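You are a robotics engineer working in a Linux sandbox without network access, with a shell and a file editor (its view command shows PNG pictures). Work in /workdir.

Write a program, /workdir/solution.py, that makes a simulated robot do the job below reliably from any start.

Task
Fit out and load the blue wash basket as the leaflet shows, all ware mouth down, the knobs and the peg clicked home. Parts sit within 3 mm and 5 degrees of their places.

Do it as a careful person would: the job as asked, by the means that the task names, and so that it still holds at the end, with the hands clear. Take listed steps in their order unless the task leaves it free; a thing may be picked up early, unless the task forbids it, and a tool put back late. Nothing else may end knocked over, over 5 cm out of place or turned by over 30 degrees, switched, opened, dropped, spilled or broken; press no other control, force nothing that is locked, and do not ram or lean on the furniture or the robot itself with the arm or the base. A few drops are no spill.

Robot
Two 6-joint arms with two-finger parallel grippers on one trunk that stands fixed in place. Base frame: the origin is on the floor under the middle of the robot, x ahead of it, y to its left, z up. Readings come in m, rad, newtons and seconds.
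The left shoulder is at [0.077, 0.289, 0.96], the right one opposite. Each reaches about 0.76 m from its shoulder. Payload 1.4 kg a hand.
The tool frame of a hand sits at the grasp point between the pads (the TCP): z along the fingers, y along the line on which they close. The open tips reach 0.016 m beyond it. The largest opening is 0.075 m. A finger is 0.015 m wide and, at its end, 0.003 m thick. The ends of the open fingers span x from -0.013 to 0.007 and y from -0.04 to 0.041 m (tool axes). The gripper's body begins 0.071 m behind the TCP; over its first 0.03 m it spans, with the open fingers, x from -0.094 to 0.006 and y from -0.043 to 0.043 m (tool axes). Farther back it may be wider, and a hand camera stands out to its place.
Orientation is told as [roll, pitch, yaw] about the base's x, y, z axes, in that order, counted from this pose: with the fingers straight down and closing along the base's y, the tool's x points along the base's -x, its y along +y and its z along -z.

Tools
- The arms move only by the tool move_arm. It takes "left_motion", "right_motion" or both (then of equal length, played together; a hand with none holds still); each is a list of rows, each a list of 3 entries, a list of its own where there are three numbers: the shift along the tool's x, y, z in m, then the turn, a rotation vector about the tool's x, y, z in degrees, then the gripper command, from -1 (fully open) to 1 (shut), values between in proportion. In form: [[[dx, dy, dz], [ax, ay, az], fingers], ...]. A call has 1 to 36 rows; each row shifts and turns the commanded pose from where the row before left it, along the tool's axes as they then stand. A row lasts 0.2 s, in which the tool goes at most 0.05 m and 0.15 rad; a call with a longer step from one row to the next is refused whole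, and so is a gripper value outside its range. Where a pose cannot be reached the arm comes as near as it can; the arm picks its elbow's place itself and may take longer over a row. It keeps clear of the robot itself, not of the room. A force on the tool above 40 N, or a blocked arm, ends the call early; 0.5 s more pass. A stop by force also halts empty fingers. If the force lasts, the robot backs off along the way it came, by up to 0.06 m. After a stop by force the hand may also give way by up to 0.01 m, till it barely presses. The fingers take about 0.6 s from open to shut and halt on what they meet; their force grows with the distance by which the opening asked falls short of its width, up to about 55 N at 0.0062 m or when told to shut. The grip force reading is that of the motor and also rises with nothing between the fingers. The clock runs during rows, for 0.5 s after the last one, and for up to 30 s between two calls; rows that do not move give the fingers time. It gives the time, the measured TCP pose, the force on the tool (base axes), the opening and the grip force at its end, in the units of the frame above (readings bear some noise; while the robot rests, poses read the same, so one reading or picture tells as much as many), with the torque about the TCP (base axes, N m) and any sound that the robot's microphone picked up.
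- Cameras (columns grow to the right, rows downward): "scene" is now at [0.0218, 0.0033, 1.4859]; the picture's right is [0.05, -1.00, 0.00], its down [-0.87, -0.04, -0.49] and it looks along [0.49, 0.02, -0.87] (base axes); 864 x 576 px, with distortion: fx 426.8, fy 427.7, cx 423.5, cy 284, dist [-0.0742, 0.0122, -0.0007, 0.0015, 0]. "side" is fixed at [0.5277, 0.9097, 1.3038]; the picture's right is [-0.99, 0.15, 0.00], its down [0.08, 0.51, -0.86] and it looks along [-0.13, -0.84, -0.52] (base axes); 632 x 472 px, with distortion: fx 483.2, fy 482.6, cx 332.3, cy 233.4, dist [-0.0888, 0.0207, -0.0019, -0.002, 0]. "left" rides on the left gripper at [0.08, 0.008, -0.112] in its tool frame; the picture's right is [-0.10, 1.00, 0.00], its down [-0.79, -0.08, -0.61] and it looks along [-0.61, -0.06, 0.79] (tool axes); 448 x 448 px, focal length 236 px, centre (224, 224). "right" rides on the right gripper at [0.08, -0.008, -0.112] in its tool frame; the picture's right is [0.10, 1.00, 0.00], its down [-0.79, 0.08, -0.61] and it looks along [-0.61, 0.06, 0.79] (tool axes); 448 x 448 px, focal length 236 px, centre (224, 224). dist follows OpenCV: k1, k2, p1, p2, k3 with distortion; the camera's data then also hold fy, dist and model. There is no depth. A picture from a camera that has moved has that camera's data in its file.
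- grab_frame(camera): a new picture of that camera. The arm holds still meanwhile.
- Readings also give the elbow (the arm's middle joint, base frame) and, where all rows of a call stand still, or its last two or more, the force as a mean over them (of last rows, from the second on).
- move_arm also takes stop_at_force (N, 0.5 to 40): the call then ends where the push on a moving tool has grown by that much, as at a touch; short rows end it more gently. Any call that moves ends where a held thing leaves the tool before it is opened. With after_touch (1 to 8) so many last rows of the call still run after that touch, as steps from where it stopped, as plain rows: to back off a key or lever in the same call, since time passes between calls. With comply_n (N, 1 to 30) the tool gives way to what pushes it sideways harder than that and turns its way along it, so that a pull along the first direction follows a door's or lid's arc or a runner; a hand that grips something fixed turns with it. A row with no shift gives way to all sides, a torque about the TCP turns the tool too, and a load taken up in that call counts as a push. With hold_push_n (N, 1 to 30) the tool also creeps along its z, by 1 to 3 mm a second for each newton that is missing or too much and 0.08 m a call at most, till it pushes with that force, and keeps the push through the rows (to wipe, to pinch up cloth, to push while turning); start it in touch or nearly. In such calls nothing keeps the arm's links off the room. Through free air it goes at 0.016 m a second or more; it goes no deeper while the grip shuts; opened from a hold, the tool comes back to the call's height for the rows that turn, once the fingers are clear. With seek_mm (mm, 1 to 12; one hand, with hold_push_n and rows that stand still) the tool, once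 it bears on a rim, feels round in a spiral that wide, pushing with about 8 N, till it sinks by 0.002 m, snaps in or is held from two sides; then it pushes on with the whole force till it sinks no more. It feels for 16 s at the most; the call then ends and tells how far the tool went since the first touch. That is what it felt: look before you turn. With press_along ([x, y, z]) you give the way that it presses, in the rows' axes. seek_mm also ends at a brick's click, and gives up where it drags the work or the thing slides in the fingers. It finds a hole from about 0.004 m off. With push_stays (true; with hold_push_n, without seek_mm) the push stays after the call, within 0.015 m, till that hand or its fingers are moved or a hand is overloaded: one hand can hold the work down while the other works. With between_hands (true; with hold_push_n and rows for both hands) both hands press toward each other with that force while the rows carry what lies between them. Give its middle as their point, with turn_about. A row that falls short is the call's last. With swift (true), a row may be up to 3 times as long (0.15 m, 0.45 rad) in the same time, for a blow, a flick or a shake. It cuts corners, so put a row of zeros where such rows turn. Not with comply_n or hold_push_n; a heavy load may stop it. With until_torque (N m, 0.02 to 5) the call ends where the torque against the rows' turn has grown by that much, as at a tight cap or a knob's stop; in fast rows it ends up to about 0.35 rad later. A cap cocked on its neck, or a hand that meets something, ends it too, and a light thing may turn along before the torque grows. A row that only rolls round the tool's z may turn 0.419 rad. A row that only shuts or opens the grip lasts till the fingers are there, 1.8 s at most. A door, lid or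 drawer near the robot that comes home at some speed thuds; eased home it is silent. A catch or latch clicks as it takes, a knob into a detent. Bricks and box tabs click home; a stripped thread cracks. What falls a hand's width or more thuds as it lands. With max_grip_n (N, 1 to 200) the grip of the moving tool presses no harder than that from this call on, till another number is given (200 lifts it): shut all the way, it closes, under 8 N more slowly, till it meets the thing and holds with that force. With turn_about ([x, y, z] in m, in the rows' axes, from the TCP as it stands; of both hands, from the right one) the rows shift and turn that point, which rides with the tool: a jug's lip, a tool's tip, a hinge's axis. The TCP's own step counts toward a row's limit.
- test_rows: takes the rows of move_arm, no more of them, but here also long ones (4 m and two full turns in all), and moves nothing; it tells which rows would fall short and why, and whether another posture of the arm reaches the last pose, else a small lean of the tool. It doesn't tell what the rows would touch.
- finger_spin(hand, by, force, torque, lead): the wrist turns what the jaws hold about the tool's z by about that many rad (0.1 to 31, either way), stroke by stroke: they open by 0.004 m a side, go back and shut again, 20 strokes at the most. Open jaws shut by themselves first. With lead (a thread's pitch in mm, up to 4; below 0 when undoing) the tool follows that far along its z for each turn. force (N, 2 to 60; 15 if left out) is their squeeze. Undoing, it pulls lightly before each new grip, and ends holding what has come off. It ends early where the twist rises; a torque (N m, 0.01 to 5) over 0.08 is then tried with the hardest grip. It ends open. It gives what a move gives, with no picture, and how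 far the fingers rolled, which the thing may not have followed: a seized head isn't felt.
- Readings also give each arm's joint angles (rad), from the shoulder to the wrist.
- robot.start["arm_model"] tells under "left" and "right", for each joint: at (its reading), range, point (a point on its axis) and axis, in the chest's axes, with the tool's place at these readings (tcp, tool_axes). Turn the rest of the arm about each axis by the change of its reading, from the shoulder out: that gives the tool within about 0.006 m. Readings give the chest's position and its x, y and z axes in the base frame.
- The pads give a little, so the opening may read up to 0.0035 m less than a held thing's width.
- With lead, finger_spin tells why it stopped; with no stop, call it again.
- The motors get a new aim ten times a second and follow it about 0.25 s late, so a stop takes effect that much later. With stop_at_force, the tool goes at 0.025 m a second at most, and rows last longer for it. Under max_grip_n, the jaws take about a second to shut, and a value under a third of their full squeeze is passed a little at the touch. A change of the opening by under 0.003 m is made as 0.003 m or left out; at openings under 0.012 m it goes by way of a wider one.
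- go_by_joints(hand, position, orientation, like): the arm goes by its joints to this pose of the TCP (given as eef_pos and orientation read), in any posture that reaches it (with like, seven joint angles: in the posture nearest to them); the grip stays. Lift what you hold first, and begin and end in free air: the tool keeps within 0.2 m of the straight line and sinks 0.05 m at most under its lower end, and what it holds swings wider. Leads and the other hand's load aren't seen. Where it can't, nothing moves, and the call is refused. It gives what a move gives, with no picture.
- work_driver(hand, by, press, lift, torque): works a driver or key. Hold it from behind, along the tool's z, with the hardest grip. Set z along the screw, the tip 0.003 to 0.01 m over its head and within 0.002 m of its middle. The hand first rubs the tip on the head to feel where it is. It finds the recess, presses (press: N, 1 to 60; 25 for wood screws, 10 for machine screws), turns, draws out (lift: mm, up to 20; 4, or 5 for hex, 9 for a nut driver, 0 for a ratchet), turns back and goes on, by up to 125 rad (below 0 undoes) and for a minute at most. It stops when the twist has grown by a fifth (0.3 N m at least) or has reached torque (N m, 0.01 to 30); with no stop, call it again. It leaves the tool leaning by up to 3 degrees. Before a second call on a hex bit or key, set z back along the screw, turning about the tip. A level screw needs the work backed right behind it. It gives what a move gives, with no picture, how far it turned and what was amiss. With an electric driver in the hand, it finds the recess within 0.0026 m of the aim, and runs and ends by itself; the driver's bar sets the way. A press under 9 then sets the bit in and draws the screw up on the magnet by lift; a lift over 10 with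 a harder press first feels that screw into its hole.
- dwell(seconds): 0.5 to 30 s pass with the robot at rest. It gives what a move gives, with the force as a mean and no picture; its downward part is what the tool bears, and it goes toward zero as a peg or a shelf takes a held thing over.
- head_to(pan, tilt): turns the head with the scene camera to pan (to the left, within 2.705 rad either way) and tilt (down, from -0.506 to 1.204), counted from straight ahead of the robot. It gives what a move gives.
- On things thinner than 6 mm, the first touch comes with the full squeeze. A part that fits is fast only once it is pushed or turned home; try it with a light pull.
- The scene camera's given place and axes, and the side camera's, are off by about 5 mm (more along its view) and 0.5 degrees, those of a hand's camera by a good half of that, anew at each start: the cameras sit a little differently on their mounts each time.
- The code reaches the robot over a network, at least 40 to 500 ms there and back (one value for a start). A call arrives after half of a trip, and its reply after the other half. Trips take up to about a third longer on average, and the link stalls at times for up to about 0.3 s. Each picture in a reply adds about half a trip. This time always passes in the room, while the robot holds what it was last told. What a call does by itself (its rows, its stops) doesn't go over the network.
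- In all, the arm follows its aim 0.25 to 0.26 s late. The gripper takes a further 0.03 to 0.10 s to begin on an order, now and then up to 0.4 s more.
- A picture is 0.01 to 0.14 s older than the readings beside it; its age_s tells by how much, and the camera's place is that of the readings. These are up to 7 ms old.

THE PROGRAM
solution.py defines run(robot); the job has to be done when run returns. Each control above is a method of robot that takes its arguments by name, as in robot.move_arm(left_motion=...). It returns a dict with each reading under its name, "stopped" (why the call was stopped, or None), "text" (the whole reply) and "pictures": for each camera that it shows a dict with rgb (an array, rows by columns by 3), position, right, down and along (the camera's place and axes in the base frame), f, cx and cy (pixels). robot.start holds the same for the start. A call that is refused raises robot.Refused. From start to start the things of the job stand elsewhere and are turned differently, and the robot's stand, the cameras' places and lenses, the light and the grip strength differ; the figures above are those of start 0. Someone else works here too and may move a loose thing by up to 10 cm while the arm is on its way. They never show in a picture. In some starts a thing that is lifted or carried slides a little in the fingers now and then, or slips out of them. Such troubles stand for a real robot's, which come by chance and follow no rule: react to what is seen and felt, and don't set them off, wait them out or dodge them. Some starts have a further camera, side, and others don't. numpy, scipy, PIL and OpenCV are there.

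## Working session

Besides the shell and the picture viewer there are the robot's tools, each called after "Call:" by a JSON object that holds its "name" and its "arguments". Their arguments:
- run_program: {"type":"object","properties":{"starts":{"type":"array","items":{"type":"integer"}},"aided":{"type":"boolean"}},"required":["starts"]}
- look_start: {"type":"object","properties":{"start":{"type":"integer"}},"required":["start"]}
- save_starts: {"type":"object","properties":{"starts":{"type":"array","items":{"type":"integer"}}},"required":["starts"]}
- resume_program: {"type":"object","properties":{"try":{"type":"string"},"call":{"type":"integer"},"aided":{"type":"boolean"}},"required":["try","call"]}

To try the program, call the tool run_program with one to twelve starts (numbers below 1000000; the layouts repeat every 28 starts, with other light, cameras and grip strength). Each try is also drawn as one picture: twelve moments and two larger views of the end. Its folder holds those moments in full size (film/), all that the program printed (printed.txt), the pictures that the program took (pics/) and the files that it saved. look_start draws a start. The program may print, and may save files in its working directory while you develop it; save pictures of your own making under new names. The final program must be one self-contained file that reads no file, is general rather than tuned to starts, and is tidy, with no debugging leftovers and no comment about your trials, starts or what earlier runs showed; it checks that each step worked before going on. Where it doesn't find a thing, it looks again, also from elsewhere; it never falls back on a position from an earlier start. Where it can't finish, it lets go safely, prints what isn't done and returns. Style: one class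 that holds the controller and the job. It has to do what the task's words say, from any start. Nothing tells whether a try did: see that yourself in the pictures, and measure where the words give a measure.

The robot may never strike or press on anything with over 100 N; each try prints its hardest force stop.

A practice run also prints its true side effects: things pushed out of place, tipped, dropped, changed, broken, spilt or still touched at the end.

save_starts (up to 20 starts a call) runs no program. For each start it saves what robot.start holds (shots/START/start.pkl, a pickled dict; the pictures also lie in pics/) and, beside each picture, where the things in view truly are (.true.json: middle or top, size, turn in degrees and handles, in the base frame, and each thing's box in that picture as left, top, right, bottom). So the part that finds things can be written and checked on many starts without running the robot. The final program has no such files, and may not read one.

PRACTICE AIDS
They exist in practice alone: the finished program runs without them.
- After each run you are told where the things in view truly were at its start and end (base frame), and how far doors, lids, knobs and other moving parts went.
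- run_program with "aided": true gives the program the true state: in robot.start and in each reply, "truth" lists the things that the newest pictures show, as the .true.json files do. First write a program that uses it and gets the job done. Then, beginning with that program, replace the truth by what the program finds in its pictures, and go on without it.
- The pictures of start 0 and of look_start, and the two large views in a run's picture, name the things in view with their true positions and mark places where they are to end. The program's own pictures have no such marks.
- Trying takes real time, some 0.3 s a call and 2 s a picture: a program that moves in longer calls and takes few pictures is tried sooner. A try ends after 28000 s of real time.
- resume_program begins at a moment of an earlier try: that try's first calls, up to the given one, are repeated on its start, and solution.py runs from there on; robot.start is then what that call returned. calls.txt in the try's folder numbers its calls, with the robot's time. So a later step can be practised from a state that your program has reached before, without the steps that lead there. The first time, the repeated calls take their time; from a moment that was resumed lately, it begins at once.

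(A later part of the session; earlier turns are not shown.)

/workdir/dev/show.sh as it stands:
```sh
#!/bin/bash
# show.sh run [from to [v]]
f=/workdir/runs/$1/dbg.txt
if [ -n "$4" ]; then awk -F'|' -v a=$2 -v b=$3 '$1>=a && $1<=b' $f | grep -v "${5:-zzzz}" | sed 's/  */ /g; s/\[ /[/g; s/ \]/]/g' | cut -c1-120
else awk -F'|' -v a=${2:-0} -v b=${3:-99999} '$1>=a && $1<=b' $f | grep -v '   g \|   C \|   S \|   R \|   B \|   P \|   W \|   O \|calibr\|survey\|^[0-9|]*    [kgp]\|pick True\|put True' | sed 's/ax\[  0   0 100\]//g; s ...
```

```bash
cd /workdir; cat src/i_job.py
```

```text
    # ------------------------------------------------------------ bringing the basket within reach

    def basket_room(self, poses):
        """For each pose of the basket, its gap from the trays and, less room for fingers, from the loose parts."""
        points = np.vstack([apply(B, BASKET_FOOT) for B in poses])
        room = np.minimum(distance(points, self.trays), distance(points + 0.008 * UP, self.loose_things()) - 0.012)
        return room.reshape(len(poses), -1).min(1)

    def basket_spot(self, turns, wish):
        """The place nearest to the wished one where the basket has room in each of those turns."""
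        tray = self.trays[0][1][:3, 3]
        spots = [np.array([x, y, TABLE]) for x in np.arange(max(tray[0] - 0.127, 0.4), tray[0] - 0.01, 0.01)
                 for y in np.arange(tray[1] + 0.24, tray[1] + 0.37, 0.005)]
        room = np.min([self.basket_room([pose(spot, rz(turn)) for spot in spots]) for turn in turns], axis=0)
        return spots[np.argmin(np.linalg.norm((spots - wish)[:, :2], axis=1) - 12 * np.minimum(room, 0.009))]

    def basket_route(self, goal):
        """Poses that lead the basket to the goal, by way of a place with room to turn if it needs one."""
        B = self.basket()
        route = level_path(B, goal)
        if self.basket_room(route).min() < min(0.004, self.basket_room([B, goal]).min() - 0.001):
            spot = self.basket_spot([yaw_of(T) for T in route[::2]], (B + goal)[:3, 3] / 2)
            stops = [B, pose(spot, B[:3, :3]), pose(spot, goal[:3, :3]), goal]
            route = [T for a, b in zip(stops, stops[1:]) for T in level_path(a, b)]
        return route

    def drag_basket(self, hand, route):
        """Takes the basket by the wall that leads farthest along the route, and slides it that far."""
        B, choices = self.basket(), []
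        others = self.bounds + self.fixtures + self.things(*[part for part in self.parts if part.frame == "basket"])
        for G, opening in BASKET_GRASPS:
            if self.raised(hand, B @ G, HOVER, 0) is None or self.posture_cost(hand, B @ G) > 3:
                continue
            costs = np.array([self.posture_cost(hand, T @ G) for T in route])
            costs[gaps(self.spheres(hand, [T @ G for T in route], opening), others) < 0.01] = np.inf
            n = np.argmax(np.r_[costs, np.inf] > 3)
            if n and gaps(self.spheres(hand, [B @ G], opening), self.obstacles())[0] > 0.003:
                choices.append((n - 0.3 * costs[:n].mean() + 1.5 * G[2, 0] - 20 * G[2, 3], n, G, opening))
        if not choices:
            return False
        _, n, G, opening = max(choices, key=lambda choice: choice[0])
        self.set_fingers(hand, opening)
        if not self.travel(hand, shifted(B @ G, HOVER * UP)) or not self.sight_basket(self.look(hand)):
            return self.find_basket_again(hand)
        if np.linalg.norm((self.basket() - B)[:3, 3]) > 0.01:
            return True
        self.glide(hand, shifted(self.basket() @ G, 0.025 * UP))
        if self.glide(hand, self.basket() @ G):
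            self.set_fingers(hand, 0, max_grip_n=45)
            self.drive(hand, [self.joints(hand, shifted(T @ G, 0.001 * UP)) for T in route[:n]], free=False)
            self.move_basket_estimate(self.tool(hand) @ inv(G))
            self.relax(hand)
            self.set_fingers(hand, opening)
        self.back_off(hand)
        return (self.sight_basket(self.look_at(hand, self.basket()[:3, 3] + 0.02 * UP, 0.25))
                or self.find_basket_again(hand))

    def arrange_basket(self):
        """Slides the basket to where both hands reach all of it, its socket toward the robot."""
        goal = pose(self.basket_spot([-np.pi / 2], np.array([0.25, 0, TABLE])), rz(-np.pi / 2))
        for _ in range(7):
            if self.basket_near(goal, 0.012, 6) or not any(
                    self.drag_basket(hand, self.basket_route(goal)) for hand in SIDE if self.arms[hand].looks):
                break
        self.arranged = self.basket()

    def basket_near(self, T, shift, degrees):
        off = to_vector(inv(T) @ self.basket())
        return np.linalg.norm(off[:2]) < shift and abs(off[5]) < rad(degrees)

    # ------------------------------------------------------------ picking and placing

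    def relax(self, hand):
        """Takes the push off whatever the hand bears on."""
        arm = self.arms[hand]
        self.send(hand, [forward(hand, arm.q + arm.lag.mean(0))] * 2)

    def back_off(self, hand, height=HOVER):
        top = self.raised(hand, self.tool(hand), height)
        if top is None or not self.glide(hand, top, free=False):
            self.send(hand, [shifted(self.read_pose(hand), height * share * UP) for share in (0.3, 0.6, 1, 1)])

    def approach(self, move):
        """Brings the open hand over the part and measures it from there. Tells whether it lies as planned."""
        hand, part, planned = move.hand, move.part, self.pose_of(move.part)
        for attempt in range(3):
            before = self.pose_of(part)
            top = self.raised(hand, before @ move.grip, HOVER)
            if top is None or not (self.glide if attempt else self.travel)(hand, top):
                return False
            view = self.look(hand)
            if part.frame == "basket" and not self.sight_basket(view):
                self.find_basket_again(hand)
                return False
            if not self.sight_part(view, part, doubt([0.002, 0.002, 0.0012], [0.003, 0.003, 0.01], before)):
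                part.examined = False
                return False
            if np.linalg.norm((self.pose_of(part) - before)[:3, 3]) < 0.005:
                break
        error = (self.pose_of(part) - planned)[:3, 3] * [1, 1, 0]
        if np.linalg.norm(error) < 0.015 and len(part.tried) == 1:
            for other in self.neighbours(part, 0.25):
                other.T = shifted(other.T, 0.7 * error)
        return np.linalg.norm(error) < 0.02

    def grip(self, move):
        """Closes the hand on the part. Tells whether it holds it."""
        hand, part, opening = move.hand, move.part, move.width + move.part.kind.leeway + 0.002
        self.set_fingers(hand, opening)
        if not self.approach(move):
            return False
        move.origin, move.clicks = self.pose_of(part), self.clicks
        goal = move.origin @ move.grip
        above = shifted(goal, 0.022 * unit(UP - goal[2, 1] * goal[:3, 1]))
        reached = (self.settle(hand, above, PAD[None], 0.0012) and self.reply[hand + "_wrist_force"][2] < 5
                   and self.glide(hand, goal, 0.008))
        if reached and abs((self.tool(hand) - goal)[2, 3]) > 0.003:
            reached = self.glide(hand, goal, 0.008, free=False) and (self.tool(hand) - goal)[2, 3] < 0.007
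        if reached and self.close_on(hand, part, move.grip, move.width):
            return True
        self.set_fingers(hand, opening)
        self.glide(hand, above, free=False)
        self.back_off(hand, 0.03)
        part.examined, part.upset = False, True
        return False

    def close_on(self, hand, part, G, width):
        """Shuts the fingers. If they halt at about that width, the part is theirs, in the grasp G."""
        self.set_fingers(hand, 0, max_grip_n=part.kind.squeeze)
        if not max(0.0014, width - 0.008) < self.opening(hand) < width + 0.005:
            return False
        self.set_pose(part, self.pose_of(part), hand)
        part.T[1, 3], part.width = inv(G)[1, 3], self.opening(hand)
        part.covariance = part.covariance + doubt([0.001, 0.0007, 0.001], 0.03 if part.kind.round else 0.004, part.T)
        return True

    def check_hold(self, hand, view=None):
        """Measures how the part sits in the fingers, given a view. If it is gone, it is to be looked for below."""
        part = self.held(hand)
        if self.opening(hand) > max(0.0014, part.width - 0.006):
            if view:
                self.sight_part(view, part, doubt(0.0003, 0.008 if part.kind.round else 0.002, part.T))
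            return True
        self.set_pose(part, self.at_rest(part, self.pose_of(part)))
        part.examined, part.upset = False, True
        self.set_fingers(hand, 0.03)
        return False

    def observe(self, move):
        """Measures the part in the hand and the basket, by the hand's own camera and from aside by the other's."""
        hand, part = move.hand, move.part
        view = self.look(hand)
        if not self.check_hold(hand, view):
            return False
        if move.target.frame == "table":
            return True
        sighted = part.kind is not GRID and self.sight_basket(view)
        second = self.watch(OTHER[hand], part)
        return second and self.sight_part(second, part, doubt([0.0008, 0.0002, 0.001], [0.002, 0.012, 0.002], part.T),
                                          LOOK_NOISE if sighted else doubt(0.003, 0.01)) or sighted

    def goal(self, move, height, aside=(0, 0)):
        """The tool's pose that holds the part so high above its target."""
        return shifted(self.pose_of(move.target) @ move.spin @ inv(move.part.T), [*aside, height])

    def offsets(self, move):
        """How far the feet of the held part are from where they are to rest."""
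        feet = move.part.kind.feet
        return apply(self.pose_of(move.part), feet) - apply(self.pose_of(move.target) @ move.spin, feet)

    def line_up(self, move, height, within, aside=(0, 0)):
        return self.settle(move.hand, self.goal(move, height, aside), apply(move.part.T, move.part.kind.feet), within)

    def way_to_hold(self, move, T, staging):
        return self.holds(move.hand, move.part, T, (inv(move.part.T), move.width), 0.3,
                          staging and self.may_lean(move.part, T))

    def let_down(self, move, start, end, aside=(0, 0)):
        """Lowers the held part along its target's plumb line, with care from the height start to the height end."""
        return (self.glide(move.hand, self.goal(move, start, aside), 0.004, free=False)
                and self.creep(move.hand, self.goal(move, end, aside), apply(move.part.T, move.part.kind.feet).mean(0)))

    def carry(self, move, height):
        """Brings the held part over its target, and again if it or the basket is then seen to have shifted."""
        hand, part, target = move.hand, move.part, move.target
        for _ in range(3):
            cost, move.spin = self.way_to_hold(move, self.pose_of(target), target.place is None)
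            if cost > BLOCKED + 18 or not self.travel(hand, self.goal(move, height)):
                return False
            before = self.goal(move, height)
            if self.observe(move):
                change = to_vector(inv(before) @ self.goal(move, height))
                if np.linalg.norm(change[:3]) < 0.012 and np.linalg.norm(change[3:]) < rad(5):
                    return True
            elif not (self.held(hand) and self.find_basket_again(hand)):
                return False
        return False

    def swing_peg(self, move):
        """Turns the peg in a light grip, by its pin against the holder, till it points along the fingers."""
        hand, part, deeper, gain = move.hand, move.part, -0.002, 0
        for _ in range(7):
            tilt = grip_tilt(inv(part.T))
            if PUSH_TILTS[0] < tilt < PUSH_TILTS[1]:
                return True
            if gain < 5:
                self.locate_holder(hand)
                deeper = min(deeper + 0.002, 0.002)
            path = self.stroke(hand, part.T)[1]
            if path is None:
                return False
            path, way = [shifted(T, -deeper * UP) for T in path], unit((path[1] - path[0])[:3, 3])
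            if not (self.travel(hand, shifted(path[0], 0.03 * UP)) and self.settle(hand, path[0], PAD[None], 0.002)):
                return False
            self.set_fingers(hand, 0, max_grip_n=1)
            self.push(hand, path[1:], part.T[:3, 3], np.outer(np.minimum(0.5 * np.arange(len(path)), 1.3), way))
            for force in (2.0, 2.7, 3.4):
                _say('   S', (path[-1] - self.tool(hand))[:3, 3] * 1e3, way, self.reply[hand + '_wrist_force'], self.reply[hand + '_finger_force'])
                if (path[-1] - self.tool(hand))[:3, 3] @ way < 0.0015:
                    break
                self.push(hand, path[-1:], part.T[:3, 3], [force * way])
            self.glide(hand, shifted(path[-1], 0.03 * UP - 0.01 * way), 0.007, free=False)
            self.set_fingers(hand, 0, max_grip_n=PEG.squeeze)
            view = self.look(hand)
            self.refit_held(view, part, np.arange(tilt + 4, max(-10, tilt - 80), -8))
            if not self.check_hold(hand, view):
                return False
            gain = tilt - grip_tilt(inv(part.T))
        return False

    def hand_over(self, move):
        """Passes a divider that is held by its edges to the other hand, which takes it by its faces."""
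        giver, taker, part = move.hand, OTHER[move.hand], move.part
        _, T, G = self.meeting(giver, part, part.T, move.target.place)
        if T is None:
            return False
        self.set_fingers(taker, 0.032)
        if not (self.travel(giver, T @ inv(part.T)) and self.check_hold(giver, self.look(giver))
                and self.travel(taker, self.pose_of(part) @ G @ pose(-0.11 * UP))):
            return False
        for back in (0.06, 0.03):
            reached = self.glide(taker, self.pose_of(part) @ G @ pose(-back * UP))
            self.sight_part(self.look(taker), part, NO_DOUBT, doubt(0.004, 0.02))
        taken = reached and self.glide(taker, self.pose_of(part) @ G, 0.008) and self.close_on(taker, part, G, 0.003)
        if taken:
            move.hand, move.grip, move.width = taker, G, 0.003
            part.covariance = doubt([0.003, 0.0003, 0.003], [0.005, 0.04, 0.005], part.T)
        idle = OTHER[move.hand]
        self.set_fingers(idle, 0.056)
        self.glide(idle, self.tool(idle) @ pose(-0.07 * UP), free=False)
        self.park(idle)
        return self.check_hold(move.hand) and taken

    def lower_ware(self, move):
        """Lets a cup down into its cell and sets it on the middle of it."""
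        hand, entry = move.hand, move.part.kind.entry
        if not (self.line_up(move, entry + 0.004, 0.0025) and self.glide(hand, self.goal(move, 0.014), 0.008, free=False)
                and self.check_hold(hand) and self.offsets(move)[0, 2] < 0.022):
            return False
        self.sight_basket(self.look(hand))
        for _ in range(3):
            self.let_down(move, 0.008, 0)
            off = self.offsets(move)[0]
            if np.linalg.norm(off[:2]) < 0.0013 and off[2] < 0.005:
                break
            self.glide(hand, self.goal(move, 0.015), free=False)
        else:
            self.let_down(move, 0.008, 0)
        return True

    def thread(self, move):
        """Feels the part into its guides, into its socket or onto its studs, and takes it home."""
        hand, kind, jams = move.hand, move.part.kind, 0
        for attempt, aside in enumerate(POKES):
            if not (self.line_up(move, kind.entry + 0.012, 0.002, aside) and (attempt % 3 or self.observe(move))
                    and self.let_down(move, kind.entry + 0.007, kind.entry - 0.005, aside)):
                return False
            if self.offsets(move)[:, 2].max() > kind.entry - 0.004:
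                self.press(hand, self.tool(hand), apply(move.part.T, kind.feet).mean(0), [1, 2, 3, 3])
            if not self.observe(move):
                return False
            off = self.offsets(move)
            if off[:, 2].max() < kind.entry - 0.0028 and np.abs(off[:, :2]).max() < 0.0035:
                if self.take_home(move):
                    return True
                jams += kind in PUSH_FITS
            self.glide(hand, self.goal(move, kind.entry + 0.013, aside), free=False)
            if jams == 2:
                break
        return False

    def take_home(self, move):
        """Lets a threaded part down to its seat. A peg or knob is pushed till it clicks."""
        hand, part, force = move.hand, move.part, 0
        if part.kind not in PUSH_FITS:
            self.glide(hand, self.goal(move, -0.006), 0.006, free=False)
            self.relax(hand)
            return self.offsets(move)[:, 2].max() < 0.007
        seat = shifted(self.tool(hand), -self.offsets(move)[0, 2] * UP)
        for most in (22, 29, 36):
            if self.clicks > move.clicks or self.reply[hand + "_wrist_force"][2] > 32 or self.reply["stopped"]:
                break
            self.press(hand, seat, part.T[:3, 3], np.linspace(force, most, 7)[1:])
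            force = most
        self.press(hand, self.tool(hand), part.T[:3, 3], [force / 2, 3])
        self.relax(hand)
        part.clicked = self.clicks > move.clicks
        return part.clicked

    def lift(self, move):
        """Draws the held part up, a leaning divider set upright first. If it is caught, it is put back and let go."""
        hand, part, start = move.hand, move.part, self.tool(move.hand)
        if part.width < 0.01 and abs(start[2, 1]) > 0.08:
            foot = apply(self.pose_of(part), part.kind.feet).mean(0)
            roll = to_pose([0, 0, 0, *np.arcsin(start[2, 1]) * unit(np.cross(UP, start[:3, 1]))])
            self.glide(hand, shifted(roll @ shifted(start, -foot), foot + 0.002 * UP), 0.008, free=False)
        height = self.tool(hand)[2, 3] + HOVER
        self.back_off(hand)
        if self.tool(hand)[2, 3] < height - 0.009 and self.reply[hand + "_wrist_force"][2] < -3 and self.check_hold(hand):
            self.glide(hand, start, 0.008, free=False)
            self.let_go(move)
        return self.held(hand) and self.check_hold(hand, self.look(hand))

    def put(self, move):
        """Lifts the held part, carries it to its target and seats it there."""
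        kind, seating = move.part.kind, move.target.place is not None
        if not (self.lift(move)
                and (not seating or kind is not PEG or self.swing_peg(move))
                and (not seating or kind not in DIVIDERS or move.width < 0.01 or self.hand_over(move))
                and self.carry(move, 0.016 + (kind.entry if move.target.frame == "basket" else 0.008))):
            return False
        if kind in WARE and move.target.frame == "basket":
            return self.lower_ware(move)
        return self.thread(move) if seating else self.let_down(move, 0.007, -0.002)

    def set_aside(self, move):
        """Sets the held part down at a free place, or where it was taken from, when it cannot go to its target."""
        places = [(self.way_to_hold(move, T, True)[0], T) for T in self.stages(move.part) + [move.origin]]
        for cost, T in sorted(places, key=lambda place: place[0])[:3]:
            move.target = self.stage_at(T)
            if self.check_hold(move.hand) and cost < BLOCKED and self.put(move):
                self.let_go(move)
            if not self.held(move.hand):
                return
        self.put_down(move.hand)

    def put_down(self, hand):
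        """Lowers the held part onto whatever is under it, and lets it go."""
        part = self.held(hand)
        points, solids = apply(self.pose_of(part), part.kind.surface), self.obstacles(part)
        drop = next(d for d in count(0, 0.002) if distance(points - d * UP, solids).min() < 0.002)
        self.glide(hand, shifted(self.tool(hand), -drop * UP), free=False)
        self.let_go(Record(hand=hand, part=part, width=part.width))

    def let_go(self, move):
        self.set_pose(move.part, self.pose_of(move.part))
        self.set_fingers(move.hand, move.width + move.part.kind.leeway)
        self.back_off(move.hand)
        move.part.examined = False

    def check_place(self, part, place, hand):
        """Measures where a part has come to rest in the basket, and tells whether that is its place."""
        kind, sightings = part.kind, 0
        wanted = min((place @ spin for spin in kind.spins), key=lambda T: np.linalg.norm(T - part.T))
        if kind in WARE:
            part.T, part.covariance = pose([*part.T[:2, 3], place[2, 3]]), doubt([0.002, 0.002, 0.0003], 0.008)
        else:
            part.T = shifted(wanted, (part.T - place)[2, 3] * UP * (kind.round and not part.clicked))
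            part.covariance = doubt([0.0002 if kind in DIVIDERS else 0.001, 0.0006, 0.003], [0.008, 0.03, 0.005])
        for yaw in () if part.clicked else (-35, 35, 0):
            view = self.look_at(hand, self.pose_of(part)[:3, 3], 0.2 if kind.round else 0.28, yaw,
                                0 if kind in WARE else 20, part)
            if self.sight_basket(view):
                sightings += self.sight_part(view, part, NO_DOUBT)
            else:
                self.find_basket_again(hand)
            if sightings == 2 or sightings and kind in WARE and np.linalg.norm((part.T - place)[:2, 3]) < 0.001:
                break
        off = apply(part.T, kind.feet) - apply(wanted, kind.feet)
        allowed = min(0.0016 + 0.00025 * len(part.tried), 0.0026) if kind in WARE else 0.003
        part.examined = part.clicked or sightings > 0
        seated = np.linalg.norm(off[:, :2], axis=1).max() < allowed and off[:, 2].max() < 0.005 and kind not in PUSH_FITS
        part.place = place if part.clicked or sightings and seated else None
        return part.place is not None

    # ------------------------------------------------------------ the job

    def open_places(self, kind):
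        """The empty places for that kind, the farthest from the right hand first."""
        places = [T for T in kind.places if not any(part.place is T for part in self.parts)]
        return sorted(places, key=lambda T: -np.linalg.norm((self.basket() @ T)[:2, 3] - [0.06, -0.3]))

    def next_move(self, kind):
        """The move that goes toward filling an open place, first of all with a part that is in the basket."""
        loose, places = [part for part in self.of_kind(kind) if part.place is None and part.examined], self.open_places(kind)
        loose = [part for part in loose if part.frame == "basket"] or loose
        for part, place in product(loose, places):
            if np.linalg.norm((self.pose_of(part) - self.basket() @ place)[:2, 3]) < 0.025:
                return self.plan([part], place)
        return self.plan(loose, places[0]) if loose else None

    def take_stock(self, kind):
        """Settles how each part lies that is in doubt, and looks for those of that kind that are missed."""
        for _ in range(4):
            for part in sorted(self.parts, key=lambda part: not part.upset):
                if not part.examined:
                    self.examine(part)
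            if len(self.of_kind(kind)) == len(kind.places):
                break
            self.search(kind)

    def fit_one(self, kind):
        """One move toward filling the next open place of that kind. Tells whether it is worth going on."""
        self.take_stock(kind)
        if not self.basket_near(self.arranged, 0.03, 12):
            self.arrange_basket()
        move = self.next_move(kind)
        if move is None:
            return False
        move.part.tried.append(move.way)
        if not self.grip(move):
            return True
        move.part.stagings += move.target.place is None
        off = self.offsets(move)[0]
        threaded = kind in PUSH_FITS and np.linalg.norm(off[:2]) < 0.004 and off[2] < kind.entry - 0.002
        if threaded and move.target.place is not None and self.take_home(move) or self.put(move):
            self.let_go(move)
            if move.target.place is not None:
                self.check_place(move.part, move.target.place, move.hand)
        elif self.held(move.hand):
            self.set_aside(move)
        return True

    def do_step(self, kind):
        for _ in range(3 * len(kind.places) + 8):
            if not self.open_places(kind) or self.basket_misses > 2 or not self.fit_one(kind):
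                break
        return not self.open_places(kind)

    def inspect(self):
        """Checks all the ware once more before the grid covers it, and puts right what has shifted."""
        for part in self.placed(*WARE):
            self.check_place(part, part.place, "right")
        return all(self.do_step(kind) for kind in WARE)

    def prepare(self):
        if not (self.survey() and self.calibrate("left")):
            return False
        self.align_with_head("left")
        self.arrange_basket()
        if not self.calibrate("right"):
            return False
        self.locate_holder("right")
        return True

    def work(self):
        return self.prepare() and all((kind is not GRID or self.inspect()) and self.do_step(kind) for kind in STEPS)

    def run(self):
        try:
            self.work()
        except (self.robot.Refused, np.linalg.LinAlgError) as error:
            print("Stopped early:", error)
        for hand in sorted(SIDE, key=lambda hand: not self.held(hand)):
            if self.held(hand):
                self.put_down(hand)
            self.park(hand)
        for kind in STEPS:
            if self.open_places(kind):
                print(f"Not done: {len(self.open_places(kind))} x {kind.name}")


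def run(robot):
    BasketLoader(robot).run()
```

```bash
cd /workdir; cat src/g_plan.py src/h_look.py
```

```text
    # ------------------------------------------------------------ planning

    def posture_cost(self, hand, T):
        """How awkward the arm's posture is with the tool at T; infinite when it cannot be had."""
        q = self.joints(hand, T)
        if q is None:
            return np.inf
        margins = np.minimum(q - JOINT_LOW, JOINT_HIGH - q)
        if margins.min() < 0.06 or q[2] < 0.44:
            return np.inf
        return (3 * max(0, 1 - margins.min() / 0.3) ** 2 + 3 * max(0, (0.9 - q[2]) / 0.4) ** 2
                + 0.25 * q[5] ** 2 + 0.6 * (q[4] - np.pi / 2) ** 2)

    def raised(self, hand, T, height, slant=0.8):
        """T lifted by that height and drawn toward the shoulder as far as the reach needs, or None."""
        inward = unit(np.array([0.06 - T[0, 3], 0.3 * SIDE[hand] - T[1, 3], 0]))
        for pull in np.arange(0, slant * height + 1e-6, 0.003):
            lifted = shifted(T, height * UP + pull * inward)
            if self.posture_cost(hand, lifted) < np.inf:
                return lifted
        return None

    def spheres(self, hand, poses, opening, part=None):
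        """For each tool pose, spheres that stand for the hand, the wrist and the part that the hand holds."""
        own, (offsets, shift), spheres = hand_spheres(hand, opening), self.errors(hand), []
        if part:
            own = np.vstack([own, np.c_[apply(part.T, part.kind.surface), np.zeros(len(part.kind.surface))]])
        for T in poses:
            q = self.joints(hand, T)
            arm = np.zeros((4, 4)) if q is None else arm_spheres(hand, q + offsets) + [*shift, 0]
            spheres.append(np.vstack([np.c_[apply(T, own[:, :3]), own[:, 3]], arm]))
        return np.array(spheres)

    def other_arm(self, hand):
        other = OTHER[hand]
        return self.spheres(other, [self.tool(other)], self.opening(other))[0]

    def holds(self, hand, part, T, way, slant, leaning=False):
        """The cost of the best way to hold the part at T with a (grasp, width), and that way's spin.

        The hand comes from above, with at most that slant. A way in which it would touch something costs over BLOCKED.
        With leaning, the part may lean as far as still lets it right itself when it is let go.
        """
        kind, (G, width), ways = part.kind, way, []
        spins = kind.leaning if leaning else kind.spins
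        tools = T @ spins @ G
        roll = 0.17 + abs(T[2, 2]) * np.hypot(*T[:2, 2]) if kind.round else 0.8
        usable = (tools[:, 2, 2] < -0.4) & (np.abs(tools[:, 2, 1]) < roll)
        for spin, tool in zip(spins[usable], tools[usable]):
            lean = np.arccos(min(1, -tool[2, 2]))
            cost = self.posture_cost(hand, tool) + (lean / rad(27 + 23 * slant)) ** 2 + 3 * tool[2, 1] ** 2
            top = self.raised(hand, tool, HOVER, slant) if cost < np.inf else None
            if top is not None:
                cost += 0.3 * self.posture_cost(hand, top) + 6 * max(0, tool[2, 0] - 0.15) + 18 * (1 - spin[2, 2])
                ways.append((cost, spin, tool, top))
        if not ways:
            return np.inf, None
        solids = self.bounds + self.standing(part)
        parked = self.spheres(OTHER[hand], [PARKED[OTHER[hand]]], FULL_OPENING)[0, FINGER_SPHERES:]
        poses = [X for _, _, tool, top in ways for X in (tool, shifted(tool, (top - tool)[:3, 3] / 2))]
        spheres = self.spheres(hand, poses, width + kind.leeway)
        room, spare, above = (gaps(spheres, group).reshape(-1, 2).min(1)
                              for group in (solids, self.loose_things(part), [TABLE_TOP] + self.trays))
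        apart = sphere_gaps(spheres[1::2, FINGER_SPHERES:] + [0, 0, 0.04, 0], parked) - ARM_GAP
        body = gaps(spheres[::2, FINGER_SPHERES:], [TABLE_TOP, (kind.form, T)] + self.trays + solids)
        room = np.min([room, spare - 0.003, body - 0.003, apart], axis=0)
        costs = ([way[0] for way in ways] + 5 * np.maximum(0, 1 - room / 0.012) ** 2
                 + 4 * np.maximum(0, 0.5 - above / 0.004) + 20 * (room < 0) + BLOCKED * ((room < -0.003) | (above < -0.006)))
        return costs.min(), ways[costs.argmin()][1]

    def stroke(self, hand, held):
        """The cost and the tool's poses of the best sweep against the holder that swings a peg, held so, into line."""
        tilt, top, choices = grip_tilt(inv(held)), self.fixtures[0][1][:3, 3] + HOLDER_TOP * UP, []
        for lean in range(10, 51, 8):
            first, last = tilt - lean, max(BEST_TILT - lean, -22)
            if last + 5 < first <= 56:
                arc = [stroke_point(slope) for slope in rad(np.linspace(first, last, 9))]
                sweep = np.array([pose(head, tool_axes(np.pi, rad(lean))) @ pose(-held[:3, 3])
                                  for head in [arc[0] + [-0.008, 0, 0], arc[0] + [-0.003, 0, 0]] + arc])
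                cost = abs(lean - BEST_TILT) / 25 + (max(0, first) / 36) ** 3
                for path in (pose(top, rz(heading)) @ sweep for heading in rad(np.arange(0, 360, 15))):
                    choices.append((cost + self.posture_cost(hand, path[0]), path))
        solids, best = self.obstacles(*self.of_kind(PEG)), (np.inf, None)
        for cost, path in sorted(choices, key=lambda choice: choice[0]):
            if cost >= best[0]:
                break
            poses = [shifted(path[0], 0.03 * UP), path[0], path[-1], path[-1] @ pose([0.012, 0, 0])]
            if sum(self.posture_cost(hand, T) for T in poses) < np.inf:
                spheres = self.spheres(hand, poses[:3], 0.02)
                cost += 5 * max(0, 1 - gaps(spheres, self.loose_things(*self.of_kind(PEG))).min() / 0.025) ** 2
                if cost < best[0] and gaps(spheres, solids).min() > 0.005:
                    best = (cost, path)
        return best

    def meeting(self, hand, part, held, place):
        """The cost of passing on a divider that is held so by its edges, its pose for that and the other hand's grasp."""
        other, choices = OTHER[hand], []
        grasps = [(self.holds(other, part, self.basket() @ place, (G, width), 0.05)[0], spin @ G)
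                  for G, width in part.kind.grasps if width < 0.01 for spin in part.kind.spins]
        for x, y, yaw, roll in product((0.34, 0.42, 0.5), (-0.1, 0, 0.1), rad(np.arange(0, 360, 20)),
                                       rad([-60, -45, -30, 30, 45, 60])):
            T = pose([x, y, 0.92], rz(yaw) @ rx(roll))
            cost = self.posture_cost(hand, T @ inv(held))
            for later, G in grasps if cost < 5 and (T @ inv(held))[2, 2] < -0.4 else ():
                reach = [self.posture_cost(other, T @ G @ pose(-back * UP)) for back in (0, 0.11)]
                choices.append((cost + 0.5 * later + np.mean(reach), T, G))
        solids, best = self.obstacles(part), (BLOCKED / 2, None, None)
        for cost, T, G in sorted(choices, key=lambda choice: choice[0]):
            if cost < best[0]:
                giver, taker = self.spheres(hand, [T @ inv(held)], 0.05), self.spheres(other, [T @ G], 0.03)
                fingers, bodies = (sphere_gaps(taker[:, start:], giver[0, start:])[0] for start in (0, FINGER_SPHERES))
                cost += 100 * max(0, 0.035 - fingers) + 100 * max(0, 0.07 - bodies)
                if cost < best[0] and fingers > 0.01 and min(gaps(giver, solids), gaps(taker, solids))[0] > 0.02:
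                    best = (cost, T, G)
        return best

    def endings(self, part, place):
        """For each hand and grasp, the cost of seating the part with it, as holds gives it."""
        ways = []
        for hand, (G, width) in product(SIDE, part.kind.grasps):
            if part.kind in DIVIDERS and width > 0.01:
                cost, T, _ = self.meeting(hand, part, inv(G), place) if part.fallen else (np.inf, None, None)
                ways.append((np.inf if T is None else 5 + cost + grip_tilt(pose(turn=rx(-np.pi / 2)) @ G) / 10, None))
            elif part.kind not in PUSH_FITS or PUSH_TILTS[0] < grip_tilt(G) < PUSH_TILTS[1]:
                ways.append(self.holds(hand, part, self.basket() @ place, (G, width), 0.05))
            elif part.kind is PEG:
                ways.append((max(self.stroke(hand, pose(turn=ry(slip)) @ inv(G))[0] for slip in (-0.08, 0.08)) + 2, None))
            else:
                ways.append((np.inf, None))
        return ways

    def stages(self, part):
        """Free places where the part can be set down, to be taken up again in another way."""
        kind, now = part.kind, self.pose_of(part)
        lying = [rz(a) @ ry(lean) for a in rad(np.arange(0, 360, 30)) for lean in rad([90, 118] if now[2, 2] < -0.5 else [90])]
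        if not kind.round:
            return []
        if kind is PEG:
            return [self.basket() @ pose([x, y, FLOOR + resting_height(kind, turn)], turn)
                    for x, y in ((0, 0), (0.03, -0.02), (0, 0.03)) for turn in lying]
        solids, places = self.obstacles(part), []
        if kind in WARE and now[2, 2] > 0.8:
            cells = [self.basket() @ pose([x, y, FLOOR + kind.below]) for x in (-CELL, 0, CELL) for y in (-CELL, 0, CELL)]
            places = [T for T in cells if distance(T[None, :3, 3], self.things(part))[0] > 0.027]
        turns = lying if now[2, 2] < -0.5 else [np.eye(3)]
        size, spots = np.linalg.norm(kind.corners[:, :2 if now[2, 2] > 0.8 else 3], axis=1).max(), []
        for x in np.arange(-0.205, 0.1, 0.02):
            for y in np.arange(-0.09, 0.5, 0.02):
                middle = apply(self.trays[0][1], [x, y, 0])
                middle[2] = self.support(middle)
                ring = middle + circle(12) * (size + 0.008)
                room = distance(np.vstack([ring + 0.011 * UP, ring + 0.03 * UP, ring - 0.004 * UP]), solids).reshape(3, -1)
                if (room[:2].min() > 0.0105 and room[2].max() < 0 and np.linalg.norm((middle - now[:3, 3])[:2]) > 0.02
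                        and not self.over_basket(middle)):
                    spots.append(middle)
        between, near = (spread_out(sorted(spots, key=lambda p: np.hypot(p[0] - 0.33, p[1] - y)), 0.05)[:5]
                         for y in (0, np.copysign(0.3, now[1, 3])))
        for spot in spread_out(between + near, 0.03):
            places += [pose(spot + resting_height(kind, turn) * UP, turn) for turn in turns]
        return places

    def may_lean(self, part, stage):
        """Tells whether a fallen part may be stood up at the stage by letting it go aslant."""
        return part.fallen and stage[2, 2] > 0.9

    def plan(self, parts, place):
        """The cheapest next move that brings one of the parts to the place, at once or by way of a stage."""
        def table(part, T, slant=0.05, leaning=False, after=None):
            ways = enumerate(product(SIDE, kind.grasps))
            return [self.holds(hand, part, T, G, slant, leaning) if after is None or after[way][0] < BLOCKED
                    else (np.inf, None) for way, (hand, G) in ways]

        def leg(begin, end):
            costs = [a[0] + b[0] for a, b in zip(begin, end)]
            return min(costs), int(np.argmin(costs))

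        kind, moves = parts[0].kind, []
        for part in parts:
            upright = self.pose_of(part)[2, 2]
            part.fallen, askew = upright < 0.8, upright < 0.975 and kind in (*WARE, KNOB)
            begin = [(cost + 3 * part.tried.count(way), spin) for way, (cost, spin)
                     in enumerate(table(part, self.pose_of(part), 0.05 if part.frame == "basket" else 0.35))]
            end = self.endings(part, place)
            cost, way = leg(begin, end)
            moves.append((cost + 25 * askew, way, part, begin, end, None))
        if min(move[0] for move in moves) > (25 if kind is PEG else 7):
            _, _, part, begin, end, _ = min(moves, key=lambda move: min(way[0] for way in move[3]))
            for T in self.stages(part) if part.stagings < 5 else []:
                cost, way = leg(begin, table(part, T, leaning=self.may_lean(part, T), after=begin))
                if cost < BLOCKED:
                    onward = 20 if self.pose_of(part)[2, 2] < -0.5 else leg(table(part, T, after=end), end)[0]
                    moves.append((cost + onward + 2, way, part, begin, end, T))
        cost, way, part, begin, _, stage = min(moves, key=lambda move: move[0])
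        if cost > BLOCKED:
            return None
        G, width = kind.grasps[way % len(kind.grasps)]
        return Record(part=part, hand=list(SIDE)[way // len(kind.grasps)], grip=begin[way][1] @ G, width=width, way=way,
                      target=Record(frame="basket", T=place, place=place) if stage is None else self.stage_at(stage),
                      spin=np.eye(4), cost=cost)

    def stage_at(self, T):
        stage = Record(place=None)
        self.set_pose(stage, T)
        return stage

    # ------------------------------------------------------------ looking

    def look(self, hand):
        """A picture from a hand, placed by the calibrated arm, with the fingers masked out."""
        arm = self.arms[hand]
        view = make_view(self.robot.grab_frame(camera=hand)["pictures"][hand])
        self.take_joints(hand, inverse(hand, view.T @ inv(CAMERA_IN_TOOL[hand])))
        view.valid[300:] = 0
        view.T, fingers = arm.mount, finger_hulls(self.opening(hand))
        if len(arm.mounts) < 7 and self.opening(hand) > 0.07:
            fit = fit_edges(view, contrast(view, "dark"), lambda T: outline(view, fingers, T, 3),
                            np.eye(4), doubt(0.006, 1e-5), [24, 16, 10, 5, 3, 2], strong=8)
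            if fit.score > 0.5:
                arm.mounts.append(arm.mount[:3, 3] - fit.T[:3, 3])
                view.T = arm.mount = pose(np.median(arm.mounts, axis=0), arm.mount[:3, :3])
        view = without(view, fingers, np.eye(4), 2)
        view.T, view.hand, view.doubt, other = self.tool(hand) @ arm.mount, hand, NO_DOUBT, OTHER[hand]
        view = without(view, finger_hulls(self.opening(other)), self.tool(other), 2)
        return without_spheres(view, self.other_arm(hand)[FINGER_SPHERES:])

    def watch(self, hand, part):
        """A picture of a part at the basket from aside, by the hand that is idle; None if the basket is not made out."""
        arm, point = self.arms[hand], self.pose_of(part)[:3, 3]
        if arm.watching is not None and np.linalg.norm(point - arm.watching) < 0.05:
            view = self.look(hand)
        else:
            self.set_fingers(hand, FULL_OPENING)
            view = self.look_at(hand, 0.6 * point + 0.4 * self.basket()[:3, 3], 0.26 if part.kind.round else 0.31,
                                0, 22, part, aside=True)
            arm.watching = point
        fit = self.match_basket(view)
        if fit is None:
            arm.watching = None
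            return None
        if np.linalg.norm((fit.T - self.basket())[:3, 3]) > 0.012 and self.sight_basket(view):
            fit.T = self.basket()
        view.T = self.basket() @ inv(fit.T) @ view.T
        return view

    def look_at(self, hand, point, away, yaw=0.0, tilt=0.0, part=None, aside=False):
< truncated lines 246-286 >
... @ lid.T @ inv(grid.T)))
                fit = Record(T=fit.T @ to_pose(step), information=fit.information + information)
        view.doubt = np.linalg.inv(fit.information + np.linalg.inv(doubt(0.004, 0.012)))
        return fit if fit.information.any() else None

    def sight_basket(self, view):
        """Fits the basket in a hand's view and updates the arm's calibration and the basket's place by it."""
        hand, B, fit = view.hand, self.basket(), self.match_basket(view)
        arm = self.arms[hand]
        if fit is None:
            return False
        jump = to_vector(inv(B) @ fit.T)[[0, 1, 5]]
        if arm.looks > 3 or arm.looks and np.linalg.norm(jump[:2]) > 0.015:
            self.covariance[18:, 18:] += np.diag(np.square([0.0002, 0.0002, 0.001]) + 0.3 * jump[[1, 0, 2]] ** 2 + 0.3 * jump**2)
        seen = inv(self.tool(hand)) @ fit.T

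        def misfit(state):
            return to_vector(inv(self.modelled_pose(hand, arm.q, state)) @ self.basket(state) @ inv(seen))

        noise = moved_doubt(np.linalg.inv(fit.information + np.eye(6)), seen) + LOOK_NOISE
        state = self.state
        for _ in range(3):
            error = misfit(state)
            H = np.array([misfit(state + 1e-5 * e) - error for e in np.eye(21)]).T / 1e-5
            gain = self.covariance @ H.T @ np.linalg.inv(H @ self.covariance @ H.T + noise)
            state = self.state - gain @ (error + H @ (self.state - state))
        self.state, self.covariance = state, self.covariance - gain @ H @ self.covariance
        arm.local = to_pose(LOOK_NOISE @ np.linalg.solve(noise, misfit(state)))
        arm.looks, self.basket_misses = arm.looks + 1, 0
        view.T = self.tool(hand) @ arm.mount
        return True

    def sight_part(self, view, part, more_doubt, arm_doubt=NO_DOUBT):
        """Fits a part near where it is thought to be, and corrects its pose, and that of an arm that holds it, by that."""
        T, noise = self.pose_of(part), arm_doubt
        if part.frame not in ("table", view.hand):
            noise = noise + moved_doubt(view.doubt, inv(T) @ self.basket()) + doubt(0.0004, 0.002)
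        if part.frame == view.hand and part.width < 0.01:
            loose = NO_DOUBT
        elif part.frame in SIDE:
            loose = doubt([0.006, 0.0005, 0.006], [0.01, 0.12, 0.01], part.T)
        elif part.frame == "basket" and part.kind not in WARE:
            loose = doubt([0.001, 0.001, 0.006], [0.01, 0.08, 0.01])
        else:
            loose = doubt([0.012, 0.012, 0], [0, 0, 0.12], T)
        fit = track_part(view, part.kind, T, part.covariance + more_doubt + noise, loose, self.standing(part))
        if fit.score < 0.35:
            return False
        pull, own = np.linalg.solve(fit.prior, to_vector(inv(T) @ fit.T)), fit.prior - noise
        step = own @ pull
        part.T = part.T @ to_pose(step)
        part.covariance = own - own @ np.linalg.solve(fit.prior + np.linalg.inv(fit.information + np.eye(6)), own)
        if part.frame in SIDE:
            part.covariance += doubt(0.4 * np.linalg.norm(step[:3]), 0.3 * np.linalg.norm(step[3:]))
            self.arms[part.frame].local = self.arms[part.frame].local @ part.T @ to_pose(arm_doubt @ pull) @ inv(part.T)
        return True

    def refit_held(self, view, part, tilts):
        """Finds which of those tilts a part has swung to in the fingers."""
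        tool, fits = self.tool(part.frame), []
        for tilt in tilts:
            held = pose(part.T[:3, 3], ry(rad(tilt - grip_tilt(inv(part.T)))) @ part.T[:3, :3])
            fits.append(fit_part(view, part.kind, tool @ held, doubt([0.002, 0.0005, 0.002], [0.02, 0.1, 0.02], held), 11,
                                 self.standing(part)))
        best = max(fits, key=lambda fit: fit.score * np.sqrt(fit.count) * (grip_tilt(inv(fit.T) @ tool) < tilts[0] + 4))
        _say('   R', [(round(grip_tilt(inv(f.T) @ self.tool(part.frame))), float(round(f.score, 2)), int(f.count)) for f in fits])
        part.T, part.covariance = inv(tool) @ best.T, best.covariance + doubt(0.0005, 0.02)
        _say('  swung', round(grip_tilt(inv(part.T))), part.T[:3, 3] * 1e3)

    def scene_views(self):
        """Views of the table from the head, with both hands out of the way."""
        for hand in SIDE:
            self.park(hand)
        for pan, tilt in ((0.1, 1.0), (-0.3, 0.95), (0.45, 0.95)):
            self.robot.head_to(pan=pan, tilt=tilt)
            yield make_view(self.robot.grab_frame(camera="scene")["pictures"]["scene"])

    def hand_views(self):
        """Views of the table from the hands, for what the head cannot see."""
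        for hand, x, y in (("right", -0.15, 0), ("right", 0.03, -0.05), ("right", -0.08, 0.22), ("left", -0.08, 0.28),
                           ("left", -0.1, 0.55), ("left", 0.05, 0.55)):
            yield self.look_at(hand, apply(self.trays[0][1], [x, y, 0]), 0.3)

    def on_table(self, points):
        if not self.trays:
            return (np.abs(points[..., 0] - self.basket()[0, 3]) < 0.27) & (np.abs(points[..., 1] - 0.08) < 0.6)
        x, y = (points - self.trays[0][1][:3, 3])[..., :2].T
        return (x > -0.265) & (x < np.where(y > 0.45, 0.2, 0.125)) & (y > -0.27) & (y < 0.85)

    def collect(self, view, kind, allowed, fallen=False):
        """Adds the parts of that kind that are missed and show in the view. Tells whether all are known now."""
        def unseen(points):
            return allowed(points) & (distance(points, [(KNOB.form, T) for T in self.mirages]) > 0.01)

        while len(self.of_kind(kind)) < len(kind.places):
            fits = find_part(view, kind, attitudes(kind, fallen), self.support, 0, unseen, self.standing(), fallen)
            if not fits or fits[0].rank < (0.33 if kind is KNOB else 0.15):
                return False
            T = fits[0].T
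            part = Record(number=next(self.numbers), kind=kind, place=None, stagings=0, tried=[], clicked=False,
                          fallen=False, upset=False, examined=not fallen and kind is not KNOB)
            self.set_pose(part, self.at_rest(part, T) if part.examined else T)
            part.covariance = doubt([0.005, 0.005, 0.001], [0.003, 0.003, 0.03], T)
            self.parts.append(part)
        return True

    def at_rest(self, part, T):
        """The pose T made level, and set on the surface under it."""
        return pose([*T[:2, 3], self.support(T[:3, 3]) + resting_height(part.kind, np.eye(3))], rz(yaw_of(T)))

    def of_kind(self, kind):
        return [part for part in self.parts if part.kind is kind]

    def placed(self, *kinds):
        return [part for part in self.parts if part.kind in kinds and part.place is not None]

    def survey(self):
        """Finds the basket, the parts and the trays that these stand on."""
        def by_the_ware(points):
            return np.linalg.norm(points[:, :2] - np.mean([T[:2, 3] for T in ware], axis=0), axis=1) < 0.145

        B = None
        for view in self.scene_views():
            B = find_basket(view) if B is None else B
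            if B is None:
                continue
            self.state[18:] = [*B[:2, 3], yaw_of(B)]
            found = [self.collect(view, kind, self.on_table) for kind in (TASTING_CUP, MILK_POT, *DIVIDERS, GRID)]
            ware = [self.pose_of(part) for part in self.parts if part.kind in WARE]
            if len(ware) >= 4:
                found.append(self.collect(view, SAUCE_POT, by_the_ware))
                self.place_trays()
                found += [self.collect(view, KNOB, self.on_table), self.collect(view, PEG, self.on_table, True)]
                if all(found):
                    break
        return len(self.trays) == 2

    def place_trays(self):
        """The ware stands in three rows of three on its tray, and the dividers side by side in their rack."""
        ware = np.array([self.pose_of(part)[:3, 3] for part in self.parts if part.kind in WARE])
        steps = (ware[:, None] - ware).reshape(-1, 3)
        steps = steps[np.abs(np.linalg.norm(steps, axis=1) - WARE_PITCH) < 0.012]
        turn = rz(np.median(wrap(np.arctan2(steps[:, 1], steps[:, 0]), np.pi / 2)) if len(steps) else 0)
        middle = turn @ np.median(ware @ turn, axis=0)
        self.trays = [(WARE_TRAY, pose([*middle[:2], TABLE], turn))]
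        self.bounds = [STAND, (BACKDROP, pose([*middle[:2], TABLE]))]
        plates = [self.pose_of(part) for part in self.parts if part.kind in DIVIDERS]
        if plates:
            turn = rz(np.median([wrap(yaw_of(T) + np.pi / 2, np.pi) for T in plates]))
            self.trays.append((RACK_TRAY, pose([*np.mean([T[:2, 3] for T in plates], axis=0), TABLE], turn)))
        self.fixtures = [(PEG_HOLDER, self.trays[0][1] @ pose(HOLDER_PLACE))] + [(RAILS, T) for _, T in self.trays[1:]]

    def locate_holder(self, hand):
        top = shifted(self.fixtures[0][1], HOLDER_TOP * UP)
        clearness, middle = find_ring(self.look_at(hand, top[:3, 3], 0.17), top, 0.02)
        _say(' holder', clearness, (middle - top[:3, 3]) * 1e3)
        if clearness > 20:
            self.fixtures[0] = (PEG_HOLDER, pose(middle - HOLDER_TOP * UP))

    def search(self, kind):
        """Looks for the missed parts of that kind, from the head and then from the hands."""
        return any(self.collect(view, kind, self.on_table, fallen=True)
                   for view in chain(self.scene_views(), self.hand_views()))

    def find_basket_again(self, hand):
        """Looks for the basket after it was not where it was thought to be."""
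        self.basket_misses += 1
        for view in self.scene_views():
            B = find_basket(view, self.basket())
            if B is not None:
                self.move_basket_estimate(B)
                if self.sight_basket(self.look_at(OTHER[hand] if self.held(hand) else hand, B[:3, 3], 0.27)):
                    return True
        return False

    def move_basket_estimate(self, B):
        self.state[18:] = [*B[:2, 3], yaw_of(B)]
        self.covariance[18:, 18:] += np.diag(np.square([0.01, 0.01, 0.05]))

    def calibrate(self, hand):
        """Learns how an arm's readings are off, from views of the basket in different postures."""
        self.set_fingers(hand, FULL_OPENING)
        for yaw, tilt in ((0, 15), (60, 0), (-60, 10), (0, -5), (0, 32), (30, 10), (-30, 20)):
            view = self.look_at(hand, self.basket()[:3, 3] + 0.02 * UP, 0.27, yaw, tilt)
            if not self.sight_basket(view):
                self.find_basket_again(hand)
            if self.arms[hand].looks >= 5:
                return True
        return self.arms[hand].looks >= 3

    def align_with_head(self, hand):
        """Shifts a freshly calibrated arm's frame onto the head's, in case the basket was moved meanwhile."""
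        B = find_basket(next(self.scene_views()), self.basket())
        shift = np.zeros(2) if B is None else (B - self.basket())[:2, 3]
        if np.linalg.norm(shift) > 0.006:
            self.errors(hand)[1][:2] += shift
            self.state[18:20] += shift
            self.calibrate(hand)

    def likeliest_fit(self, part, views):
        """The fit of a part near its last known place that agrees best with two views and rests on something; or None."""
        kind, point, solids = part.kind, self.pose_of(part)[:3, 3], self.standing(part)
        guesses = [T for T in (self.pose_of(part), *(self.basket() @ place for place in self.open_places(kind)))
                   if np.linalg.norm((T[:3, 3] - point)[:2]) < 0.04]
        best = (0.9, None)
        for lift, (first, second) in product((0, 0.013, 0.038, 0.025, 0.055, 0.072), (views, views[::-1])):
            if first is views[0] and (best[0] > 1.6 or lift and distance(point[None], solids)[0] > 0.04 + kind.corners.max()):
                break
            fits = find_part(first, kind, any_attitudes(kind, self.pose_of(part)), self.support, lift,
                             lambda points: np.linalg.norm((points - point)[:, :2], axis=1) < 0.06 + lift / 2, solids, True)
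            for fit in fits + [fit_part(first, kind, T, doubt(0.004, turn), 11, solids)
                               for T in guesses for turn in (0.01, 0.1) if not lift]:
                other = fit_part(second, kind, fit.T, fit.covariance + 3 * LOOK_NOISE, 11, solids)
                fit = fit_part(first, kind, other.T, other.covariance + 3 * LOOK_NOISE, 5, solids)
                points = apply(other.T, kind.surface)
                lowest = points[points[:, 2].argmin()]
                gap = min(distance(points, self.obstacles(part)).min(), lowest[2] - self.support(lowest))
                score = sum(f.score * colour_share(view, kind, f) * min(1, f.count / 20) for view, f in ((first, fit), (second, other)))
                score += 0.04 * (other.T[2, 2] > 0.97 and kind is not PEG) - 0.5 * (not -0.007 < gap < 0.013)
                _say('    f', lift, round(score, 2), fit.count, other.count, round(gap, 3), other.T[:3, 3] * 1e3, other.T[:3, 2] * 100) if globals().get('_FITS') else None
                best = (score, other) if score > best[0] else best
        part.note = '%.2f lift %.0f' % (best[0], lift * 1e3)
        return best[1]

    def examine(self, part):
        """Looks at a part from two sides to settle where and how it lies. Forgets it if it is not there."""
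        kind, point = part.kind, self.pose_of(part)[:3, 3]
        hand = "left" if point[1] > 0.03 else "right"
        self.set_fingers(hand, FULL_OPENING)
        views = []
        for yaw in (-40, 40):
            views.append(self.look_at(hand, point, 0.14 + 2 * kind.corners.max() ** 1.2, yaw, 0, part))
            if part.frame == "basket":
                self.sight_basket(views[-1])
        fit = self.likeliest_fit(part, views)
        if fit is None:
            self.parts.remove(part)
            self.mirages += [pose(point)] * (not part.tried)
            return False
        T, part.covariance, part.examined = fit.T, fit.covariance, True
        if T[2, 2] > 0.98 and abs(self.at_rest(part, T)[2, 3] - T[2, 3]) < 0.005:
            T = self.at_rest(part, T)
            part.covariance = doubt([0.002, 0.002, 0.0005], [0.008, 0.008, 0.02])
        if kind is KNOB and T[2, 2] > 0.9:
            hole = sum(find_ring(view, T @ pose(0.009 * UP), 0.002)[0] for view in views)
            part.note += ' hole %.0f' % hole
            T = T @ pose(turn=rx(np.pi * (hole > 16)))
        self.set_pose(part, T)
        for other in self.neighbours(part, 0.18 if part.upset else 0.13):
            sighted = [self.sight_part(view, other, doubt([0.003, 0.003, 0], 0, other.T)) for view in views]
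            other.examined = any(sighted) or not part.upset
        part.upset = False
        return True

    def neighbours(self, part, within):
        return [other for other in self.parts if other.frame == "table" and other.examined and other is not part
                and np.linalg.norm((other.T - self.pose_of(part))[:3, 3]) < within]
```

```bash
cd /workdir; dev/show.sh 029_start265 | grep -v 'Push\|CHECK.*True \[\|drag\|holder' | cut -c1-220 | tail -50
```

```text
48 examine knob True [285 -160 758] 1.93 lift 13 hole -30
52 examine knob True [254 -55 754] ax[-97 25 -4] 1.80 lift 13
56 examine peg True [291 -223 759] ax[-97 -23 4] 1.80 lift 13
56 PLAN peg [291 -223 759] ax[-97 -23 4] right tilt nan w31 cost 14 -> stage [383 77 758] ax[85 52 0]
66 INJECT row 1 of 36
68 put False
69 set_aside True
75 examine peg True [290 -224 759] ax[-97 -23 5] 1.80 lift 13
75 PLAN peg [290 -224 759] ax[-97 -23 5] left tilt nan w31 cost 15 -> stage [432 108 758] ax[52 -85 0]
104 examine peg True [424 106 762] ax[49 -87 11] 1.55 lift 72
104 PLAN peg [424 106 762] ax[49 -87 11] left tilt 75 w20 cost 5 -> place [290 104 794]
112 STOP stopped in row 1 (left hand): the held thing left the tool; the commanded pose is now the measured on
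115 pick False open 32.9 F 0
121 examine peg True [424 105 759] ax[50 -87 -4] 1.60 lift 72
121 PLAN peg [424 105 759] ax[50 -87 -4] left tilt 90 w20 cost 7 -> place [290 103 794]
139 swung 87 [-0.8 0. 12.2]
151 swung 88 [-0.9 0. 12.3]
166 swung 90 [-1.1 -0. 12.5]
178 swung 91 [-1.3 -0.1 12.3]
190 swung 99 [-1.4 0. 12.]
202 swung 99 [-1.1 -0. 11.3]
213 swung 105 [-1. 0. 10.6]
213 put False
227 set_aside True
233 examine peg True [421 102 758] ax[52 -85 -1] 1.64 lift 13
233 PLAN peg [421 102 758] ax[52 -85 -1] right tilt 90 w20 cost 10 -> place [291 103 794]
246 lift True roll 9 held
256 swung 33 [-1.8 -0.1 15.7]
263 swung 6 [-3.3 -0.2 15.4]
292 SOUND heard: snap
296 CHECK peg True click 
296 STEP peg True
296 PLAN grid [596 505 761] left tilt 31 w12 cost 3 -> place [402 107 833]
333 STEP grid True
333 PLAN knob [286 -160 758] left tilt 18 w22 cost 3 -> place [402 217 835]
343 INJECT row 0 of 22
345 put False
346 set_aside True
353 examine knob True [285 -156 758] 1.92 lift 13 hole -13
353 PLAN knob [285 -156 758] left tilt 10 w22 cost 3 -> place [402 217 835]
384 SOUND heard: snap
388 CHECK knob True click 
388 PLAN None
388 STEP knob False
```

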